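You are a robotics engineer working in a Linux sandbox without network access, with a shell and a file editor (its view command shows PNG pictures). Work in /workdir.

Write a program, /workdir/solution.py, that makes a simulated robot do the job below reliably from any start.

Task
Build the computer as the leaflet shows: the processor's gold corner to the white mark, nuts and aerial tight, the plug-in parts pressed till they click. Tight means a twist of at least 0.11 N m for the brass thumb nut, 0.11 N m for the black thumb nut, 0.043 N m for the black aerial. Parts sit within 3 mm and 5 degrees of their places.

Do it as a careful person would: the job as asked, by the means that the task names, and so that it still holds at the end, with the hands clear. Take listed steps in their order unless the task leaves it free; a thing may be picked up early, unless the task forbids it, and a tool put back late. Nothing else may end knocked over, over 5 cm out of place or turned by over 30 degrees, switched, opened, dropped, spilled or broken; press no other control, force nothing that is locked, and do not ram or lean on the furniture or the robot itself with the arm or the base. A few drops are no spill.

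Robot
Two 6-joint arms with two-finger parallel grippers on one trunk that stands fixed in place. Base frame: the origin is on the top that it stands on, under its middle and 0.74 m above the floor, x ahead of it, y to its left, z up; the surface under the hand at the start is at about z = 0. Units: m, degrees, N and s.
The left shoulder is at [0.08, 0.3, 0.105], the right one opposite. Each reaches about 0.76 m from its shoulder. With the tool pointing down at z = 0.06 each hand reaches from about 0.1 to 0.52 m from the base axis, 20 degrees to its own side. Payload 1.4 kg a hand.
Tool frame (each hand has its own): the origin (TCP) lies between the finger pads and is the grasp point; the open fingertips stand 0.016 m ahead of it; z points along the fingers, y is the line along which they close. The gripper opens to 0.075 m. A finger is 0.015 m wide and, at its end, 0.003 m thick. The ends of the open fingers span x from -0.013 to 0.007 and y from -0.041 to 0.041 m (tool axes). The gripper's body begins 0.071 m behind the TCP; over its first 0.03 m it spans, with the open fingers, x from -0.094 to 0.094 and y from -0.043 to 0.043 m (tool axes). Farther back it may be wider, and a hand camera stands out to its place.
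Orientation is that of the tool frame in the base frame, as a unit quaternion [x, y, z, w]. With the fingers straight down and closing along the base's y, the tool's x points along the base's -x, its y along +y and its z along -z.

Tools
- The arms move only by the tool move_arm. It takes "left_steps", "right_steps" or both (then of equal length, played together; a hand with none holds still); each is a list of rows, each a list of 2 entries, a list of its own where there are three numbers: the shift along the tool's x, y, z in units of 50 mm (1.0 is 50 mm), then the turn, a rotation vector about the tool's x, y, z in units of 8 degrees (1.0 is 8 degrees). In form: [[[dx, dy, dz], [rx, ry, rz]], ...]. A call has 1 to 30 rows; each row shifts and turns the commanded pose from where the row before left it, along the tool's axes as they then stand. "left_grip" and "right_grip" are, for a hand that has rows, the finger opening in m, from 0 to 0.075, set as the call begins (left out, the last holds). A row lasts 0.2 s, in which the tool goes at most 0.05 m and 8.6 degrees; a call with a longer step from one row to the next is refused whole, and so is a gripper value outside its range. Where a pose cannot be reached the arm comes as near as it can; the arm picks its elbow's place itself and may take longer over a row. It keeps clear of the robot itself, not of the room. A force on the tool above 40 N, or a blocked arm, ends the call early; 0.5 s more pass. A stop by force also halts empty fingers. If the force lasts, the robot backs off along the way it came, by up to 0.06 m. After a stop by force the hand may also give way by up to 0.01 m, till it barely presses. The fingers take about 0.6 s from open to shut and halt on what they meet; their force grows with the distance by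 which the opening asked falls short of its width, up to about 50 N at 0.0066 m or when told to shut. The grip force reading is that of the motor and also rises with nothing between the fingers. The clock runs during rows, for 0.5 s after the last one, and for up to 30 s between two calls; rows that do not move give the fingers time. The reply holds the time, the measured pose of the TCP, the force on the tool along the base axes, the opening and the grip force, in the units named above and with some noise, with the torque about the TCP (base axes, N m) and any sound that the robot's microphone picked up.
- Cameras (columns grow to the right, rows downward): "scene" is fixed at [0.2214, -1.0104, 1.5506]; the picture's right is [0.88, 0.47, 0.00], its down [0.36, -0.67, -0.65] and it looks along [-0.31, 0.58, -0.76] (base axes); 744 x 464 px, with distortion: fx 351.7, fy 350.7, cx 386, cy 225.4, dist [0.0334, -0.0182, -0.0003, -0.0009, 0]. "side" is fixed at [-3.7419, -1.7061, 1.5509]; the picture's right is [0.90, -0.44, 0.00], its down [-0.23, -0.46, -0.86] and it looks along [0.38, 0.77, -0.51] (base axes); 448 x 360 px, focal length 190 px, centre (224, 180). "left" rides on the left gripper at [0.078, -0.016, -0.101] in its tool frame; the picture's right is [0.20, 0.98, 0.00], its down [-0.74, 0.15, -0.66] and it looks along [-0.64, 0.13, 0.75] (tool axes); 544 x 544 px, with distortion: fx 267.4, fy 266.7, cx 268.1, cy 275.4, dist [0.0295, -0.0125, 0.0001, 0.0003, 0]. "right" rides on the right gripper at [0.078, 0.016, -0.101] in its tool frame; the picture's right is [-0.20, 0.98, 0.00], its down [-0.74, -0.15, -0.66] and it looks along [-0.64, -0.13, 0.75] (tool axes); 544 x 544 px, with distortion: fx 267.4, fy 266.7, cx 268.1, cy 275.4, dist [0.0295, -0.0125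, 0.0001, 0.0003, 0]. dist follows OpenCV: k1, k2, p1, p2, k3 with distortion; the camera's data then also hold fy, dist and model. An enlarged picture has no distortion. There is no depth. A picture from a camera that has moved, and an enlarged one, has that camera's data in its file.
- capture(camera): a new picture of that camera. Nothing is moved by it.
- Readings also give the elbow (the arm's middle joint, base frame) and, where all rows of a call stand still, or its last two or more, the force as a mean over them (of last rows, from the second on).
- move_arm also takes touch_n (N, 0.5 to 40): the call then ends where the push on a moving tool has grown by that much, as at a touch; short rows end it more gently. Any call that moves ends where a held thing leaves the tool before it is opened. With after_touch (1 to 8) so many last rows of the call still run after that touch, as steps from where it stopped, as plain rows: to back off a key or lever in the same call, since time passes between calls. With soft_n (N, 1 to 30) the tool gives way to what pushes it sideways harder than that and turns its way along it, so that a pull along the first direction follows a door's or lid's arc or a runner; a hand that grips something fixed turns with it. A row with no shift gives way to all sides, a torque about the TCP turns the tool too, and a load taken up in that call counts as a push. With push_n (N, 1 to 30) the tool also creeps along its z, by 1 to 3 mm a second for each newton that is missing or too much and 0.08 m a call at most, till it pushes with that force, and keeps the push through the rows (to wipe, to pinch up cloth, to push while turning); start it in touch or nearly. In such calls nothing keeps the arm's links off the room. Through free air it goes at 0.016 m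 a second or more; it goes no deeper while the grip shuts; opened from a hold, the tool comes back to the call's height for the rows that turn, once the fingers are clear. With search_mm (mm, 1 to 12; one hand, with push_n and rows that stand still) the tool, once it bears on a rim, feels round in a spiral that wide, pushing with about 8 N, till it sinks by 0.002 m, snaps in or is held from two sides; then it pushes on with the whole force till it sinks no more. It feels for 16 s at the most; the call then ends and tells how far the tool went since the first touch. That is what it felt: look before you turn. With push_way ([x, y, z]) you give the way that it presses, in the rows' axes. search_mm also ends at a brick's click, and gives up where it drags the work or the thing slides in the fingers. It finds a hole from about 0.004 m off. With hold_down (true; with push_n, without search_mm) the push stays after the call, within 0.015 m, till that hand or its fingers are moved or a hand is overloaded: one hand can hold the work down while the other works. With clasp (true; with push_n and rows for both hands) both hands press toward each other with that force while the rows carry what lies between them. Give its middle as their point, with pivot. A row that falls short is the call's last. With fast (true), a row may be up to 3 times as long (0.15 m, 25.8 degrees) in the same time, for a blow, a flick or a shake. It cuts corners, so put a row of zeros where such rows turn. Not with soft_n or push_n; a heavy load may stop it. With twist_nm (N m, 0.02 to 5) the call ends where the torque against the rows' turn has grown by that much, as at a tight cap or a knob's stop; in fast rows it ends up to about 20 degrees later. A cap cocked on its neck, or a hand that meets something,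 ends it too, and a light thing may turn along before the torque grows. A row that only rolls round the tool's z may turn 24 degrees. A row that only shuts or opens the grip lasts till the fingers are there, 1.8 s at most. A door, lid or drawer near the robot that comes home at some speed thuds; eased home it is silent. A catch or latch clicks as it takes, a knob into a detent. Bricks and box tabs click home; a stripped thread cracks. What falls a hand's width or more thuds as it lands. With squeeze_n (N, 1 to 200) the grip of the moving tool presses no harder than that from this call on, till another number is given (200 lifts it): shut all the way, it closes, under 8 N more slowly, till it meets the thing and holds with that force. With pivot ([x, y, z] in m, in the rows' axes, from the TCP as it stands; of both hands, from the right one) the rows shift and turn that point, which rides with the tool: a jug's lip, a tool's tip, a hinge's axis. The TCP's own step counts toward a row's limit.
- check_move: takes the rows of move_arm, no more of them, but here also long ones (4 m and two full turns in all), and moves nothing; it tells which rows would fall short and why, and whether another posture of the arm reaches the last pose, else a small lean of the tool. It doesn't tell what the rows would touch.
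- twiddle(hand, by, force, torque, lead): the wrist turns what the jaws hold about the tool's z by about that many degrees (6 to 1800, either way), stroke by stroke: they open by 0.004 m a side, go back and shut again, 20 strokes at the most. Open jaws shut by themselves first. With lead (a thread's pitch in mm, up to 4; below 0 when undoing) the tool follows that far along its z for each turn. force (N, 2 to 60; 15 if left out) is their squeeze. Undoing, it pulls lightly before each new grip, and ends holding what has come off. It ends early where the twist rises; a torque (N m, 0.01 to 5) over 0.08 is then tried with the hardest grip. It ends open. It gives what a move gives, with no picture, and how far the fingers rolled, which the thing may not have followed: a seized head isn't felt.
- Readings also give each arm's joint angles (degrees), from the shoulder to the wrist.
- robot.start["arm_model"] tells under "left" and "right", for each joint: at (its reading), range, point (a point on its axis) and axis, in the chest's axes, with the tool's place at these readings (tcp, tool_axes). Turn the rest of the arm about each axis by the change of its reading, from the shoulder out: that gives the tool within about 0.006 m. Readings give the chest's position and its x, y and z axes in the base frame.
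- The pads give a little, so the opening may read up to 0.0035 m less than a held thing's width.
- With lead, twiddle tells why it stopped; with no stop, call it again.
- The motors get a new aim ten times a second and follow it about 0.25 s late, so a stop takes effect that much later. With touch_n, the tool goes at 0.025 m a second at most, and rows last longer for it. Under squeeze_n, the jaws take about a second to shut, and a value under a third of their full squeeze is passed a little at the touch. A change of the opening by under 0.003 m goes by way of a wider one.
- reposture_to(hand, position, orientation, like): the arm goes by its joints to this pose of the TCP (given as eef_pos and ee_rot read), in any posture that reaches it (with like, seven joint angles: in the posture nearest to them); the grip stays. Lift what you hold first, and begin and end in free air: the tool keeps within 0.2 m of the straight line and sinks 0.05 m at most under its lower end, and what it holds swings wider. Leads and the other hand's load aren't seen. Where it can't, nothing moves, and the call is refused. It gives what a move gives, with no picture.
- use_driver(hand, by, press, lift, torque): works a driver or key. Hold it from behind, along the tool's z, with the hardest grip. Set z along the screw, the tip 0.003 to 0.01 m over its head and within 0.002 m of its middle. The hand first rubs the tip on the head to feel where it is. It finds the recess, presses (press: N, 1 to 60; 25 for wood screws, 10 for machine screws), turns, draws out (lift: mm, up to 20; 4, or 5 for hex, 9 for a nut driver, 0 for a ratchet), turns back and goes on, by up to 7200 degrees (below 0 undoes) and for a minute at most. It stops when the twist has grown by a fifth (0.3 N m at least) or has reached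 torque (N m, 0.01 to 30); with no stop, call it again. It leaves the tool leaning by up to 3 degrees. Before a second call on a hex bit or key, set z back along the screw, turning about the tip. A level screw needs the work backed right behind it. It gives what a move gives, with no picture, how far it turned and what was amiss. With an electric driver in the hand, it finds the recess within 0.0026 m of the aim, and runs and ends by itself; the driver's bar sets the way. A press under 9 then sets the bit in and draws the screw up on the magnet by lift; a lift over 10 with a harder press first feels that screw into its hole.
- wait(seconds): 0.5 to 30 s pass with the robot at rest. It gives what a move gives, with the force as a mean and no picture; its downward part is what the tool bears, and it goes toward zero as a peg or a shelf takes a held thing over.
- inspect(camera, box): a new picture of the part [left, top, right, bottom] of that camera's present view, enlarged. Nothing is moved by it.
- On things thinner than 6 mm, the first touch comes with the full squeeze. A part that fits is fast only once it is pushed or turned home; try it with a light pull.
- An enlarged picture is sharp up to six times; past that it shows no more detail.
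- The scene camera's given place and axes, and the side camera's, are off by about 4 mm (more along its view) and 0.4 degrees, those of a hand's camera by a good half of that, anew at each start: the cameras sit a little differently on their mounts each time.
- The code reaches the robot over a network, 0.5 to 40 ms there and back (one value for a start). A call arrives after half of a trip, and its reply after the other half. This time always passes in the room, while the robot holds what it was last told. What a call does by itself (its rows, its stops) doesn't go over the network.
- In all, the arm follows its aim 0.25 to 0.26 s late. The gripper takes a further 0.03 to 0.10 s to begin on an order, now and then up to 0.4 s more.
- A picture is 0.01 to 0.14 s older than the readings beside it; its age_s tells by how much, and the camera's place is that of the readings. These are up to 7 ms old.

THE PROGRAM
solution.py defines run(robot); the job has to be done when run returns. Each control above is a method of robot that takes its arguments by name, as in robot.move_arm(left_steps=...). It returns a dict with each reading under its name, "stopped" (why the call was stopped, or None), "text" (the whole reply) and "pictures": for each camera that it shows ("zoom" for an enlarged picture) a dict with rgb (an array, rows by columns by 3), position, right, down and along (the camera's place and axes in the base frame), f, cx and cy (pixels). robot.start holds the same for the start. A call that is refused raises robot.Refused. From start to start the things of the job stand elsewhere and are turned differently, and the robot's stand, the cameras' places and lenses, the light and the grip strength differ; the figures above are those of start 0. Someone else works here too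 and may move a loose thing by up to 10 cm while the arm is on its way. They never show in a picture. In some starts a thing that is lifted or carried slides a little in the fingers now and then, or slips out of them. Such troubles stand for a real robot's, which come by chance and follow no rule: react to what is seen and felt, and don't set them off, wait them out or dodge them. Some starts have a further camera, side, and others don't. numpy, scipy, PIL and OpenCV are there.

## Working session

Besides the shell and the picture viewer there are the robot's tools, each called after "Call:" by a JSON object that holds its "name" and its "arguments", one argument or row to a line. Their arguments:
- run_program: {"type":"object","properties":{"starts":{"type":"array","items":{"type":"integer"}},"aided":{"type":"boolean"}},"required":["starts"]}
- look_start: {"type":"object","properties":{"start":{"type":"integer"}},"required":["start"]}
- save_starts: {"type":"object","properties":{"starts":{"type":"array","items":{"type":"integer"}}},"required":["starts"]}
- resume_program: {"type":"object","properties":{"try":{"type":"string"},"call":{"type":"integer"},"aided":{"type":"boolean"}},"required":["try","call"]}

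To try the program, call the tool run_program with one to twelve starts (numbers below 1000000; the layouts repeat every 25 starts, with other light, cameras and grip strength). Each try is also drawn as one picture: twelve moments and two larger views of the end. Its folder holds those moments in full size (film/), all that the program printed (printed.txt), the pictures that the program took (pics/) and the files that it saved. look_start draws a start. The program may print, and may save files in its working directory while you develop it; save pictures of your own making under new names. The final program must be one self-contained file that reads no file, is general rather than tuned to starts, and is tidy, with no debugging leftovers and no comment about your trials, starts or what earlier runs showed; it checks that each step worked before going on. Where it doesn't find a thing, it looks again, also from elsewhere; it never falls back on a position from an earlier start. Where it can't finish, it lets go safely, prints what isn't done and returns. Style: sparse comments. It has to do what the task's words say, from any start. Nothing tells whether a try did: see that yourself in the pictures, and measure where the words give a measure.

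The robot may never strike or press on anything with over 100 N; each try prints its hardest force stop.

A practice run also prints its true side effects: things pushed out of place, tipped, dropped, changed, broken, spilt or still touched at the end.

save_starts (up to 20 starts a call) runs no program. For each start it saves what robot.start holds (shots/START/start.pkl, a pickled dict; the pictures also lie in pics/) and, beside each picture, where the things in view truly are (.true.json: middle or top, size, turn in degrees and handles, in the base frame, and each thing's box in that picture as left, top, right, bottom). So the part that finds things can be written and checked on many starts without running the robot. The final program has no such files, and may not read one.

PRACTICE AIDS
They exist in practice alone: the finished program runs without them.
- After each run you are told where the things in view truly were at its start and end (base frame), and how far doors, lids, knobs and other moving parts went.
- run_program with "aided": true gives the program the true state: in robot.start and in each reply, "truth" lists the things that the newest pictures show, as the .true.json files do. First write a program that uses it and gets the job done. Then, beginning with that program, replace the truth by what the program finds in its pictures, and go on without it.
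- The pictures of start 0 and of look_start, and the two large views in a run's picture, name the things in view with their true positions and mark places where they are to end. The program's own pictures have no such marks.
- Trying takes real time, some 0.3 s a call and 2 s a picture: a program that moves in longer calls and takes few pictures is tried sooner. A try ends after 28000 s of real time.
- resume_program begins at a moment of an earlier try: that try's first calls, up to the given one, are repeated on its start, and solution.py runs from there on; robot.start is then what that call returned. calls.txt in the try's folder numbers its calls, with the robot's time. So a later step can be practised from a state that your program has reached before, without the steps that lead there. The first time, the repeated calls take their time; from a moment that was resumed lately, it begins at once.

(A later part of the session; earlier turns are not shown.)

```bash
cd /workdir && cat src/f_arm.py src/g_scene.py
```

```text
# ---------------------------------------------------------------- arms

SLACK = np.array([0.6, 0.6, 0.08]) * DEG
DRAG = 1.0


class Trouble(Exception):
    """A step did not go as it should."""


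class Arm:
    def __init__(self, robot, side, things):
        self.robot, self.side, self.things = robot, side, things
        self.outward = 1 if side == "left" else -1
        self.chain = Chain(robot.start["arm_model"][side], np.array(robot.start["chest position"]))
        self.calibration = Calibration(self.chain)
        self.shift = np.eye(4)
        self.trim = np.zeros(6)
        self.heard = ""
        self.parked = False
        self.absorb(robot.start)
        self.command = self.joints.copy()
        picture = robot.start["pictures"][side]
        axes = Rotation.from_matrix(np.array([picture["right"], picture["down"], picture["along"]]).T)
        self.mount = inv(self.chain.forward(self.joints)) @ pose(picture["position"], axes.as_matrix())
        self.lens = View(picture, np.eye(4))

    def absorb(self, reply):
        reading = pose(reply[f"{self.side}_eef_pos"], Rotation.from_quat(reply[f"{self.side}_ee_rot"]).as_matrix())
        rounded = np.array(reply[f"{self.side}_joint angles"])[MOVING_JOINTS] * DEG
        exact = self.chain.inverse(reading, rounded)
        self.joints = rounded if exact is None else exact
        self.opening = reply[f"{self.side}_opening"]
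        self.force = np.array(reply[f"{self.side}_contact_force"])
        self.torque = np.array(reply[f"{self.side}_ft_torque"])
        self.heard += reply.get("text", "")
        self.refresh()

    def refresh(self):
        self.place = self.shift @ self.calibration.tool(self.joints)

    def load(self):
        return [thing for thing in self.things if thing.base is self]

    def surroundings(self, *without):
        return [thing for thing in self.things if thing.place is not None and thing.base is not self and thing not in without]

    def solve(self, tool, seed=None):
        joints = self.calibration.joints(inv(self.shift) @ tool, seed)
        return joints if joints is not None and self.chain.margin(joints) > 0 else None

    def eased(self, tool):
        """Joint angles for a pose, with the tool leaning outward as far as that takes."""
        axis = unit(np.cross(tool[:3, 3] - self.chain.points[0], UP))
        for lean in range(0, 75, 3):
            joints = self.solve(pose(tool[:3, 3], rot(axis * lean * DEG) @ tool[:3, :3]))
            if joints is not None and self.chain.margin(joints) > 1.5:
                return joints
        return None

    def between(self, stations, pace, swing=7):
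        """Joint angles through the stations, at most pace millimetres and swing degrees a row."""
        path = []
        for a, b in zip(stations, stations[1:]):
            speed = max(np.linalg.norm(self.chain.jacobian(joints)[:3] @ (b - a)) for joints in (a, (a + b) / 2, b))
            turn = max(np.linalg.norm(self.chain.jacobian(joints)[3:] @ (b - a)) for joints in (a, b))
            count = int(max(speed / MM / pace, turn / DEG / swing, np.abs(b - a).max() / DEG / (1.3 * swing))) + 1
            path += [a + (b - a) * (k + 1) / count for k in range(count)]
        return path

    def send(self, stations, pace=30, rest=2, grip=None, **options):
        """Commands the joints through the stations, and tells whether all rows were played."""
        path = self.between([self.command, *stations], pace, 21 if options.get("fast") else 7)
        path += [[self.command, *stations][-1]] * rest
        poses = [self.chain.forward(joints) for joints in [self.command, *path]]
        steps = [twist_between(a, b) for a, b in zip(poses, poses[1:])]
        rows = [[(step[:3] / 0.05).round(6).tolist(), (step[3:] / DEG / 8).round(6).tolist()] for step in steps]
        if grip is not None:
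            options[f"{self.side}_grip"] = float(np.clip(grip * MM, 0, 0.075))
        for first in range(0, len(rows), 30):
            reply = self.robot.move_arm(**{f"{self.side}_steps": rows[first:first + 30]}, **options)
            self.absorb(reply)
            if reply["stopped"] or "out of reach" in reply["text"] or "would meet" in reply["text"]:
                self.command = self.joints.copy()
                return False
        self.command = path[-1]
        return True

    def go(self, *tools, **options):
        """Moves in straight lines through the poses."""
        stations, last = [], self.shift @ self.calibration.tool(self.command - self.trim)
        for tool in tools:
            step = twist_between(last, tool)
            count = int(max(np.linalg.norm(step[:3]) / (10 * MM), np.linalg.norm(step[3:]) / (6.8 * DEG))) + 1
            for k in range(count):
                stations.append(self.solve(nudged(last, step * (k + 1) / count), (stations or [self.command])[-1]))
                if stations[-1] is None:
                    raise Trouble(f"the {self.side} arm cannot reach that far")
            last = tool
        return self.send([joints + self.trim for joints in stations], **options)

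    def grip(self, opening, **options):
        self.send([], rest=5, grip=opening, **options)

    def climb(self, joints, height):
        """Joint angles on the way straight up to a height."""
        tool = self.shift @ self.calibration.tool(joints)
        rise = height - tool[2, 3] / MM
        stations = [self.eased(raised(tool, part)) for part in np.linspace(0, rise, int(rise / 25) + 2)[1:]] if rise > 0 else []
        return [joints] + [station for station in stations if station is not None]

    def travel(self, tool, grip=None):
        """Goes up, over whatever is in the way, and down to the pose."""
        self.shift = np.eye(4)
        self.refresh()
        goal = self.solve(tool)
        goal = self.eased(tool) if goal is None else goal
        if goal is None:
            raise Trouble(f"the {self.side} arm cannot reach that far")
        points = np.vstack([hand_points(0.075)[::3], *(apply(part.local, part.shape.points) for part in self.load())])
        for height in (90, 120, 150, 180, 220, 260):
            up, down = self.climb(self.joints, height), self.climb(goal, height)
            swept = np.vstack([apply(self.calibration.tool(joints), points) for joints in self.between([up[-1], down[-1]], 20)])
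            if swept[:, 2].min() > 60 * MM and clearance(swept, self.surroundings()) > 22:
                break
        self.trim = self.sag(goal) + self.strain(goal, -DRAG, PINCH)
        self.parked = False
        legs = [(up[1:], 0, None), (down[::-1], 3, grip)] if grip and up[1:] else [(up[1:] + down[::-1], 3, grip)]
        for stations, rest, opening in legs:
            if not self.send([joints + self.trim for joints in stations], rest=rest, grip=opening):
                raise Trouble(f"the {self.side} arm was stopped on its way")

    def strain(self, joints, force, point):
        """The offsets of the joints' commands that exert an upward force at a point in the tool's axes."""
        lever = self.chain.forward(joints)[:3, :3] @ point
        return self.chain.jacobian(joints).T @ np.r_[UP, np.cross(lever, UP)] * force / STIFFNESS

    def sag(self, joints):
        return sum((self.strain(joints, part.weight, part.local[:3, 3]) for part in self.load()), np.zeros(6))

    def steer(self, tool, point, free=True):
        """Trims the command so that a point in the tool's axes comes to rest where it would with the tool at this pose."""
        miss = apply(tool, point) - apply(self.place, point)
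        turn = rotvec(tool[:3, :3] @ self.place[:3, :3].T)
        turn = (turn - turn.clip(-SLACK, SLACK)) * [free, free, 1]
        wanted = np.r_[miss.clip(-4 * MM, 4 * MM) * [1, 1, 0.8 * free] - np.cross(turn, self.place[:3, :3] @ point), turn]
        self.trim = (self.trim + 0.7 * np.linalg.solve(self.chain.jacobian(self.joints), wanted)).clip(-5 * DEG, 5 * DEG)
        return miss / MM

    def settle(self, tool, point, heights, free=True):
        """Comes down to a pose in small steps, which keeps the joints' friction on one side; returns the last miss."""
        for height in heights:
            if not self.go(raised(tool, height), pace=6, rest=1):
                raise Trouble(f"the {self.side} arm was stopped on its way down")
            miss = self.steer(raised(tool, height), point, free)
            note("  settle", height, -miss, -rotvec(tool[:3, :3] @ self.place[:3, :3].T) / DEG, self.force)
            if not free and miss[2] < -2:
                break
        return miss

    def arrive(self, tool, point, tolerance):
        for _ in range(8):
            miss = self.settle(tool, point, [0])
            if np.abs(miss).max() < tolerance:
                return True
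            if miss[2] > tolerance:
                self.go(raised(tool, 7), pace=6, rest=0)
        return False

    def above(self, tool, point):
        return (apply(self.place, point) - apply(tool, point))[2] / MM

    def press(self, tool, point, force):
        """Pushes straight down at a point in the tool's axes; returns how far that stays above its place."""
        joints = self.solve(raised(tool, self.above(tool, point)), self.joints)
        self.send([joints + self.trim + self.strain(joints, -force, point)], pace=4, rest=1)
        note("  press", force, (apply(self.place, point) - apply(tool, point)) / MM, -rotvec(tool[:3, :3] @ self.place[:3, :3].T) / DEG, self.force)
        return self.above(tool, point)

    def look(self, points=None, box=None):
        """A view from the hand's camera, enlarged round the points if any are given."""
        camera = self.place @ self.mount
        if points is not None:
            size = len(self.lens.rgb)
            pixels = self.lens.pixels(apply(inv(camera), points)).clip(0, size)
            half = np.clip(np.ptp(pixels, axis=0).max() / 2 + 25, 60, size / 2)
            middle = np.clip((pixels.min(0) + pixels.max(0)) / 2, half, size - half)
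            box = np.r_[middle - half, middle + half].round().tolist() if half < 0.4 * size else None
        if box is None:
            view = View(self.robot.capture(camera=self.side)["pictures"][self.side], camera)
        else:
            view = View(self.robot.inspect(camera=self.side, box=box)["pictures"]["zoom"], camera)
        view.mask_hand(self.mount, self.opening)
        view.arm, view.joints = self, self.joints
        return view

    def learn(self, view, thing, fit):
        """Improves the calibration by a sight of a thing that stands level and still."""
        level = at(*fit.place[:2, 3] / MM, thing.height, yaw_of(fit.place))
        self.calibration.add(thing.name, level, spread(30, 30, 1, 0.1, 0.1, 10), view.joints,
                             self.mount @ inv(view.camera) @ fit.place, fit.info)
        self.refresh()

    def calibrate_mount(self):
        self.grip(60)
        view = View(self.robot.inspect(camera=self.side, box=[170, 190, 370, 390])["pictures"]["zoom"], np.eye(4))
        fit = fit_edges([view], finger_shape(self.opening), inv(self.mount), spread(2, 2, 2, 0.25, 0.25, 0.25), 7)
        if fit.share > 0.4:
            self.mount = inv(fit.place)

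    def viewpoint(self, point, distance, yaw, lean):
        """The tool's pose that puts a point in the part of the picture which the fingers leave free."""
        tool = hand_pose(0, 0, 0, yaw, lean)
        for _ in range(3):
            tool[:3, 3] = point - tool[:3, :3] @ apply(self.mount, unit(np.array([0, -0.5, 1])) * distance * MM)
            joints = self.eased(tool)
            tool = tool if joints is None else self.shift @ self.calibration.tool(joints)
        return tool

    def bearing(self, point):
        return np.arctan2(*(point - self.chain.points[0])[1::-1]) / DEG

    def polar(self, radius, bearing, height, lean=0, twist=0):
        return pose(self.chain.points[0] * [1, 1, 0], rot(UP * bearing * DEG)) @ hand_pose(radius, 0, height, twist, lean)

    def park(self):
        if not self.parked:
            self.travel(self.polar(200, 40 * self.outward, 200, 12))
        self.parked = True


# ---------------------------------------------------------------- finding things

TABLE = np.array([[0.03, -0.62], [0.58, 0.62]])
SCAN = ((260, 25, 200), (160, 45, 145), (160, -15, 145), (160, -70, 145), (260, -5, 200), (260, -45, 200))
LEVEL = spread(20, 20, 1.5, 0.3, 0.3, 10)


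class Scene:
    """What stands where."""

    def __init__(self, robot):
        self.frame = Thing("frame", frame_shape(), 8)
        self.stand = Thing("parts stand", stand_shape())
        self.board = Thing("main board", board_shape(), 23.6, 2.5)
        self.processor = Thing("processor", processor_shape(), 16)
        self.sink = Thing("heat sink", sink_shape(), weight=1.0)
        self.fan = Thing("fan", fan_shape())
        self.supply = Thing("power supply", supply_shape(), weight=3.5)
        self.brass = [Thing("brass nut", nut_shape("warm")) for _ in range(2)]
        self.black = [Thing("black nut", nut_shape("dark")) for _ in range(2)]
        self.memory = [Thing("memory stick", memory_shape(), base=self.stand, local=at(0, y, 8)) for y in (66, 30)]
        self.disks = [Thing("disk", disk_shape(), weight=1.0, base=self.stand, local=at(x, -38, 8)) for x in (24, 66)]
        self.card = Thing("network card", card_shape(), base=self.stand, local=at(-16, -38, 8) @ pose(rotation=rot([0, -3 * DEG, 0])))
        self.stick = Thing("boot stick", stick_shape(), base=self.stand, local=at(-64, -12, 8))
        self.aerial = Thing("aerial", aerial_shape(), base=self.stand, local=at(-64, -62, 8))
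        self.things = [self.frame, self.stand, self.board, self.processor, self.sink, self.fan, self.supply, *self.brass,
                       *self.black, *self.memory, *self.disks, self.card, self.stick, self.aerial,
                       Thing("robot", fixture_shape(), local=np.eye(4))]
        self.left, self.right = (Arm(robot, side, self.things) for side in ("left", "right"))

    def around(self, thing):
        return [other for other in self.things if other is not thing and other.place is not None
                and np.linalg.norm(other.place[:3, 3] - thing.place[:3, 3]) < 0.25]

    def fit(self, views, thing, prior, reach, anchor=None):
        return fit_edges(views, thing.shape, thing.place, prior, reach, self.around(thing), anchor)

    def detail(self, view, thing):
        return view.detail(thing.shape, thing.place, [other for other in self.around(thing) if other.base is not thing])

    def search(self, views, thing, area=TABLE, prior=LEVEL, count=12):
        """The best fit of a thing that stands anywhere in the area, if there is a good one."""
        before, best = (thing.base, thing.local), None
        taken = [other for other in self.things if other is not thing and other.base is None and other.place is not None
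                 and other.shape.paint]
        places, grain = candidates(views, thing.shape, thing.height * MM, area, count, taken)
        for place in places:
            thing.put(place)
            for view in sorted(views, key=lambda view: -self.detail(view, thing))[:2]:
                thing.put(place)
                fit = self.fit([view], thing, prior, 4 * grain)
                thing.put(fit.place)
                fit.view = view
                if (fit.merit > (best.merit if best else 0.45) and self.detail(view, thing) > 0.35
                        and colour_share(view, thing.shape, fit.place) > 0.45):
                    best = fit
        thing.base, thing.local = before
        return best

    def find_frame(self, arm, view):
        """Finds the frame in a view whose tilt is not yet known."""
        camera = view.camera
        for tilt in sorted(np.mgrid[-6:7:3, -6:7:3].reshape(2, -1).T, key=np.linalg.norm):
            view.camera = pose(camera[:3, 3], rot(np.r_[tilt, 0] * DEG) @ camera[:3, :3])
            fit = self.search([view], self.frame, prior=spread(30, 30, 15, 3, 3, 10), count=3)
            if fit and fit.share > 0.75:
                arm.learn(view, self.frame, fit)
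                return True
        return False

    def calibrate(self, arm):
        """Looks round the table, and at the frame from several sides; returns the views of the table."""
        arm.travel(arm.polar(260, 0, 200))
        arm.calibrate_mount()
        views = self.scan(arm)
        if not self.find_frame(arm, views[-1]):
            arm.travel(arm.polar(220, -40 * arm.outward, 210))
            if not self.find_frame(arm, arm.look()):
                raise Trouble("the frame is not to be seen")
        for x, y, twist, lean in ((-40, -40, 0, 25), (-40, -30, 70, 0), (-40, -30, -70, 0), (-60, 10, 20, 5)):
            self.frame.put(arm.calibration.marks[self.frame.name][0])
            point = apply(self.frame.place, np.array([x, y + 30 * arm.outward, 0]) * MM)
            arm.travel(arm.viewpoint(point, 240, arm.bearing(point) + twist, lean))
            view = arm.look()
            fit = self.fit([view], self.frame, spread(10, 10, 5, 2, 2, 3), 15)
            if fit.share > 0.7:
                arm.learn(view, self.frame, fit)
        arm.park()
        return views

    def scan(self, arm, turn=0):
        views = []
        for radius, bearing, height in SCAN:
            arm.travel(arm.polar(radius, (bearing + turn) * arm.outward, height), grip=75)
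            views.append(arm.look())
        return views

    def survey(self):
        views = self.calibrate(self.left) + self.calibrate(self.right)
        for thing in (self.board, self.stand, self.supply, self.sink, self.fan, self.processor, *self.brass, *self.black):
            for view in views:
                view.camera = view.arm.calibration.tool(view.joints) @ view.arm.mount
            large = thing in (self.board, self.stand)
            fit = self.search(views, thing, prior=spread(20, 20, 5, 1, 1, 10) if large else LEVEL)
            if fit:
                thing.put(fit.place)
                if large:
                    fit.view.arm.learn(fit.view, thing, fit)
                    thing.put(fit.view.arm.calibration.marks[thing.name][0])
```

```bash
cd /workdir && cat src/h_work.py src/i_screw.py src/j_job.py
```

```text
# ---------------------------------------------------------------- picking and placing

def ring(radius, count):
    return [(radius * np.cos(angle), radius * np.sin(angle)) for angle in np.arange(count) * 2 * np.pi / count]


class Handling:
    """How a part is gripped (width, tool poses in its frame) and how far above its seat it first meets it."""

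    def __init__(self, width, grips, rise, room=14, lift=20, depth=3.0, tolerance=1.8):
        self.width, self.grips, self.rise, self.opening = width, grips, rise, min(width + room, 75)
        self.lift, self.depth, self.tolerance = lift, depth, tolerance


class Work(Scene):
    """Moving parts about."""

    def choose(self, arm, part, handling, goals):
        """The grip and the goal that leave the arm and the hand most room, at both ends."""
        best, points, things = (-50, None), hand_points(handling.opening * MM), arm.surroundings(part)

        def cost(tool, lift):
            margins = [-1 if joints is None else arm.chain.margin(joints) for joints in map(arm.solve, (tool, raised(tool, lift)))]
            if min(margins) < 0:
                return np.inf
            return 6 / (0.1 + min(margins)) + 6 / (0.3 + min(clearance(apply(raised(tool, up), points), things) for up in (0, lift)))

        for grip in handling.grips:
            start = -8 * grip[2, 2] - cost(part.place @ grip, handling.lift + 5)
            for goal in goals:
                score = start - cost(goal @ grip, handling.rise + 12) if start > best[0] else start
                if score > best[0]:
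                    best = score, grip, goal
        if best[1] is None:
            raise Trouble(f"no way to grip the {part.name}")
        note("choose", part.name, best[0], tp(best[1] @ pose(PINCH) @ inv(pose(rotation=DOWN))), [round(clearance(apply(t @ best[1], points), things), 1) for t in (part.place, best[2])], (arm.solve(part.place @ best[1]) / DEG).round(), (arm.solve(best[2] @ best[1]) / DEG).round())
        return best[1:]

    def spot(self, arm, part):
        """Looks at a part from above its grip; tells whether it is there."""
        views = [arm.look(apply(part.place, part.shape.points))]
        if part.base is self.stand:
            views.append(arm.look())
            fit = self.fit(views[1:], self.stand, spread(5, 5, 2, 0.4, 0.4, 2), 8)
            note("stand", fit.share, fit.merit, tw(twist_between(self.stand.place, fit.place)))
            self.stand.put(fit.place)
            fit = self.fit(views, part, spread(0.5, 0.5, 0.05, 0.05, 0.05, 0.5), 3)
        else:
            part.put(at(*part.place[:2, 3] / MM, part.height, yaw_of(part.place)))
            fit = self.fit(views, part, spread(8, 8, 1.2, 0.1, 0.1, 4), 12)
        note("spot", part.name, fit.share, fit.merit, tw(twist_between(part.place, fit.place)))
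        part.put(fit.place, part.base)
        return fit.merit > 0.35

    def pick(self, arm, part, handling, goals):
        (self.right if arm is self.left else self.left).park()
        grip, goal = self.choose(arm, part, handling, goals)
        top = part.shape.points[:, 2].max() / MM - apply(grip, PINCH)[2] / MM + 8
        arm.travel(raised(part.place @ grip, max(40, top + 15)), grip=handling.opening)
        if not self.spot(arm, part):
            raise Trouble(f"the {part.name} is not where it was")
        tool = part.place @ grip
        heights = [height for height in (top + 7, *np.linspace(top + 3, 2, int(top / 12) + 2)) if arm.solve(raised(tool, height + 3)) is not None]
        arm.send([joints + arm.trim for joints in arm.climb(arm.solve(raised(tool, heights[0] + 3)), arm.place[2, 3] / MM - 5)[::-1]], pace=12, rest=0)
        arm.settle(tool, PINCH, heights)
        arm.arrive(tool, PINCH, handling.tolerance)
        arm.grip(0, squeeze_n=200)
        slide = twist_between(tool, arm.place)
        note("shut", arm.opening / MM, tw(slide))
        if not -4 < arm.opening / MM - handling.width < 2:
            raise Trouble(f"missed the {part.name}")
        part.base, part.local = arm, inv(nudged(grip, slide * [1, 0, 1, 0, 1, 0]))
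        arm.grasp = part.local
        arm.trim += arm.sag(arm.joints) + arm.strain(arm.joints, 2 * DRAG, PINCH)
        arm.settle(tool, part.local[:3, 3], np.array([0.25, 1]) * handling.lift)
        return goal

    def align(self, arm, views, base):
        """Corrects the hand's pose by where the views show base."""
        fit = self.fit(views[:1], base, about(arm.place, base.place, spread(3, 3, 2, 0.3, 0.3, 1)), 8, arm.shift @ base.place)
        before = arm.place
        if fit.merit > 0.45:
            arm.shift = base.place @ inv(fit.place) @ arm.shift
            arm.refresh()
            for view in views:
                view.camera = arm.place @ arm.mount
        note("base", fit.share, fit.merit, tw(twist_between(before, arm.place)))
        return fit.merit > 0.45

    def sight(self, arm, part, base, closely=True):
        """Finds out where the hand is above base, and how it holds the part."""
        views = [arm.look()]
        if closely and part is not self.board:
            views.append(arm.look(apply(part.place, views[0].outline(part.shape, part.place)[0])))
        self.align(arm, views, base)
        prior = about(arm.place @ pose(PINCH), part.place, spread(1, 0.3, 1, 0.1, 0.1, 0.3))
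        held = self.fit(views, part, prior, 4, arm.place @ arm.grasp)
        note("held", held.share, held.merit, tw(twist_between(inv(part.local), inv(held.place) @ arm.place)))
        part.put(held.place, arm)

    def enter(self, arm, tool, point, handling):
        """Lowers a held part onto the mouth of its seat and slides it about there; tells whether it went in."""
        rise = handling.rise
        arm.settle(tool, point, rise + np.array([4.5, 3.5, 2.5]))
        arm.settle(tool, point, rise + np.array([1.5, 0.5, -0.5, -2, -4]), free=False)
        for offset in [(0, 0)] * 3 + ring(1.3, 7) + ring(2.2, 10):
            if arm.above(tool, point) < rise - handling.depth:
                return True
            arm.press(at(*offset) @ tool, point, 2.5)
            arm.steer(at(*offset) @ tool, point, free=False)
        return False

    def offers(self, arm, part, handling, base, goal):
        """Yields each time that the held part has entered its seat; lifts it out again for the next time."""
        rise = handling.rise
        arm.travel(raised(goal @ inv(part.local), rise + 14))
        self.sight(arm, part, base, closely=False)
        for offset in [(0, 0)] * 2 + ring(1.2, 5):
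            arm.settle(goal @ inv(part.local), part.local[:3, 3], rise + np.array([9, 6]))
            self.sight(arm, part, base)
            tool, point, trim = at(*offset) @ goal @ inv(part.local), part.local[:3, 3], arm.trim.copy()
            if self.enter(arm, tool, point, handling):
                yield pose((part.place[:3, 3] - apply(tool, point)) * [1, 1, 0]) @ tool, point
            note("MISSED", offset)
            arm.trim = trim
            arm.go(raised(tool, arm.above(tool, point)), raised(tool, rise + 12), pace=4, rest=0)
        raise Trouble(f"the {part.name} does not go in")

    def release(self, arm, part, handling, base):
        part.put(part.place, base)
        arm.send([arm.joints], pace=8, rest=0)
        arm.grip(handling.opening, squeeze_n=200)
        arm.trim = arm.strain(arm.joints, DRAG, PINCH)
        arm.send([joints + arm.trim for joints in arm.climb(arm.joints, arm.place[2, 3] / MM + 40)[1:]], pace=10)

    def check(self, arm, part, base, goal):
        views = [arm.look(), arm.look(apply(part.place, part.shape.points))]
        self.align(arm, views, base)
        seen = self.fit(views, part, spread(2, 2, 1, 1, 1, 2), 4, goal)
        part.put(seen.place, base)
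        note("check", part.name, seen.merit, tw(twist_between(goal, part.place)))
        truth(self, part)

    def mount(self, arm, part, handling, base, goals, snaps=False):
        goal = self.pick(arm, part, handling, goals)
        arm.heard = ""
        for tool, point in self.offers(arm, part, handling, base, goal):
            arm.settle(tool, point, np.r_[np.arange(arm.above(tool, point) - 4, 0, -4), -1], free=False)
            for force in (4, 4, 7, 10, 13, 16, 19) if snaps else (4, 4, 6):
                height = arm.press(tool, point, force)
                if "snap" in arm.heard:
                    break
            arm.press(tool, point, 0)
            if "snap" in arm.heard if snaps else height < 1.5:
                break
        self.sight(arm, part, base)
        note("seated", tw(twist_between(goal, part.place)))
        self.release(arm, part, handling, base)
        self.check(arm, part, base, goal)


# ---------------------------------------------------------------- screwing

class Screwing(Work):
    """Turning round parts onto upright studs, stroke by stroke."""

    def arc(self, arm, part, handling, grip, seat):
        """The longest run of yaws through which the hand can turn the part on its seat, clockwise."""
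        points, things, runs = hand_points(handling.opening * MM), arm.surroundings(part), [[]]
        for yaw in arm.bearing(seat[:3, 3]) - yaw_of(seat) + np.arange(110, -111, -10):
            tool = seat @ at(z=3, yaw=yaw) @ grip
            joints = arm.solve(raised(tool, 6))
            if joints is not None and arm.chain.margin(joints) > 3 and clearance(apply(tool, points), things) > 3:
                runs[-1].append(yaw)
            else:
                runs.append([])
        return max(runs, key=len)

    def swing(self, arm, seat, grip, yaws, opening, **options):
        """Sets the fingers, then turns the hand about the stud; tells whether nothing stopped it."""
        stations = [arm.command]
        for yaw in yaws:
            joints = arm.solve(seat @ at(yaw=yaw) @ grip, stations[-1])
            if joints is None:
                raise Trouble(f"the {arm.side} arm cannot turn that far")
            stations.append(joints + arm.trim)
        return arm.send(stations, rest=1, grip=opening, **options)

    def run_down(self, arm, part, handling, seat, grip, yaws, squeeze):
        """Turns a part that has been set on its stud till it resists."""
        height = (inv(seat) @ part.place)[2, 3] / MM
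        part.put(part.place, self.board)
        trims = [arm.trim, arm.trim]
        for stroke in range(40):
            level = raised(seat, max(height, 2))
            now = yaws[0] + wrap(yaw_of(inv(seat) @ arm.place @ inv(grip)) - yaws[0] + 100) - 100
            arm.trim = trims[0]
            free = self.swing(arm, raised(level, -2 * (stroke < 3)), grip, np.linspace(now, yaws[-1], int((now - yaws[-1]) / 17) + 2)[1:], 0,
                              squeeze_n=squeeze, twist_nm=handling.twist, fast=True)
            miss = arm.steer(level @ at(yaw=yaws[-1]) @ grip, PINCH, free=False)
            note("stroke", stroke, free, -miss, yaw_of(inv(seat) @ arm.place @ inv(grip)) - yaws[-1], arm.opening / MM, arm.force, arm.torque @ arm.place[:3, 2])
            if not free:
                return level
            trims[0], arm.trim = arm.trim, trims[1]
            height -= 0.7 * (now - yaws[-1]) / 360
            self.swing(arm, level, grip, yaws[-3::-2] + yaws[:1], handling.opening, squeeze_n=200, fast=True)
            miss = arm.steer(level @ at(yaw=yaws[0]) @ grip, PINCH)
            note("  back", -miss)
            if np.abs(miss).max() > 2:
                arm.arrive(level @ at(yaw=yaws[0]) @ grip, PINCH, 2)
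            trims[1] = arm.trim
            if stroke % 3 == 0: arm.look(apply(part.place, part.shape.points)); truth(self, part)
        return level

    def screw(self, arm, part, handling, seat, squeeze):
        arcs = [self.arc(arm, part, handling, grip, seat) for grip in handling.grips]
        note("arcs", [(round(a[0]), round(a[-1])) if a else None for a in arcs])
        grip, yaws = max(zip(handling.grips, arcs), key=lambda pair: len(pair[1]) - 30 * pair[0][2, 2])
        handling.grips = [at(yaw=yaw) @ grip for yaw in range(0, 360, 20)]
        self.pick(arm, part, handling, [seat @ at(yaw=yaw) for yaw in range(0, 360, 40)])
        arm.grasp = part.local = part.local @ at(yaw=yaw_of(inv(part.local)))
        for tool, point in self.offers(arm, part, handling, self.board, seat @ at(yaw=yaws[len(yaws) // 3])):
            arm.settle(tool, point, np.r_[np.arange(arm.above(tool, point) - 3, 0, -3), 0], free=False)
            if arm.press(tool, point, 2.5) < 6.5:
                break
        self.sight(arm, part, self.board)
        truth(self, part)
        while True:
            level = self.run_down(arm, part, handling, seat, grip, yaws, squeeze)
            if x_probe(self, arm, part, handling, level, grip, yaws, squeeze):
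                break
        self.release(arm, part, handling, self.board)
        self.check(arm, part, self.board, seat)


# ---------------------------------------------------------------- the job

def grips(x, y, z, yaws, leans):
    return [hand_pose(x, y, z, yaw, lean) for lean in leans for yaw in yaws]


class Job(Screwing):
    def fit_board(self):
        handling = Handling(23.7, grips(72, 8, 14, [-90], [0]), 14, 10)
        self.mount(self.left, self.board, handling, self.frame, [self.frame.place @ at(0, 55, 11.6)])

    def fit_nut(self, part, seat):
        handling = Handling(21, grips(0, 0, 14.5, [0], (8, 14, 20, 26, 32)), 12.5, 9)
        handling.twist = 0.15
        self.screw(self.right, part, handling, self.board.place @ seat, 15)

    def fit_processor(self):
        handling = Handling(38, grips(0, 0, 7.7, (0, 180), (0, 4)), 2.5, 10, depth=1.2, tolerance=0.8)
        self.mount(self.left, self.processor, handling, self.board, [self.board.place @ at(0, 28, 5.3)])

    def fit_sink(self):
        handling = Handling(56, grips(0, 0, 22, (0, 180), (0, 8, 16)), 16.5)
        self.mount(self.left, self.sink, handling, self.board, [self.board.place @ at(0, 28, 9.3, yaw) for yaw in (0, 180)])

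    def fit_supply(self):
        handling = Handling(54.5, grips(0, 0, 34, (0, 180), (0, 8, 16)), 9.5)
        self.mount(self.right, self.supply, handling, self.frame, [self.frame.place @ at(42, -98, 1)])

    def fit_fan(self):
        handling = Handling(55.7, grips(0, 0, 10.5, (0, 90, 180, 270), (0, 8)), 9, 10)
        self.mount(self.left, self.fan, handling, self.board, [self.sink.place @ at(0, 0, 30, yaw) for yaw in (0, 90, 180, 270)])

    def fit_memory(self):
        handling = Handling(6.2, grips(0, 0, 29, [0], (8, 16, 24)) + grips(-12, 0, 29, [0], (24, 32)), 6, 10, 26, 1.5)
        for part, y in zip(self.memory, (-30, -55)):
            self.mount(self.right, part, handling, self.board, [self.board.place @ at(3.2, y)], True)

    def fit_disks(self):
        handling = Handling(70, grips(0, 0, 70, [0], (20, 27, 34)), 22.3, lift=24)
        for part, x in zip(self.disks, (-42, -80)):
            self.mount(self.right, part, handling, self.frame, [self.frame.place @ at(x, -98, 1)], True)

    def fit_card(self):
        handling = Handling(9.7, grips(-4.05, 0, 50, [90], (10, 16, 22, 28)), 9.15, 10, 18, 2)
        self.mount(self.right, self.card, handling, self.board, [self.board.place @ at(-76, 8)], True)

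    def fit_stick(self):
        handling = Handling(17, grips(0, 0, 42, [0], (30, 36, 42)), 9.3, 10, 16, 2)
        self.mount(self.right, self.stick, handling, self.board, [self.board.place @ at(72, 30, 23.5)], True)

    def fit_aerial(self):
        handling = Handling(9.4, grips(0, 0, 72, [0], (26, 32, 38, 44)), 11, 10, 16)
        handling.twist = 0.1
        self.screw(self.right, self.aerial, handling, self.board.place @ at(72, -2, 27), 15)

    def steps(self):
        return [("survey", self.survey), ("main board", self.fit_board),
                ("brass nut A", lambda: self.fit_nut(self.brass[0], at(-77, 77))),
                ("brass nut B", lambda: self.fit_nut(self.brass[1], at(77, -77))),
                ("processor", self.fit_processor), ("heat sink", self.fit_sink),
                ("black nut C", lambda: self.fit_nut(self.black[0], at(43, 28, 39.3))),
                ("black nut D", lambda: self.fit_nut(self.black[1], at(-43, 28, 39.3))),
                ("power supply", self.fit_supply), ("fan", self.fit_fan),
                ("memory", self.fit_memory), ("disks", self.fit_disks), ("network card", self.fit_card),
                ("boot stick", self.fit_stick), ("aerial", self.fit_aerial)]


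def run(robot):
    job = Job(robot)
    for name, step in job.steps():
        step()
```

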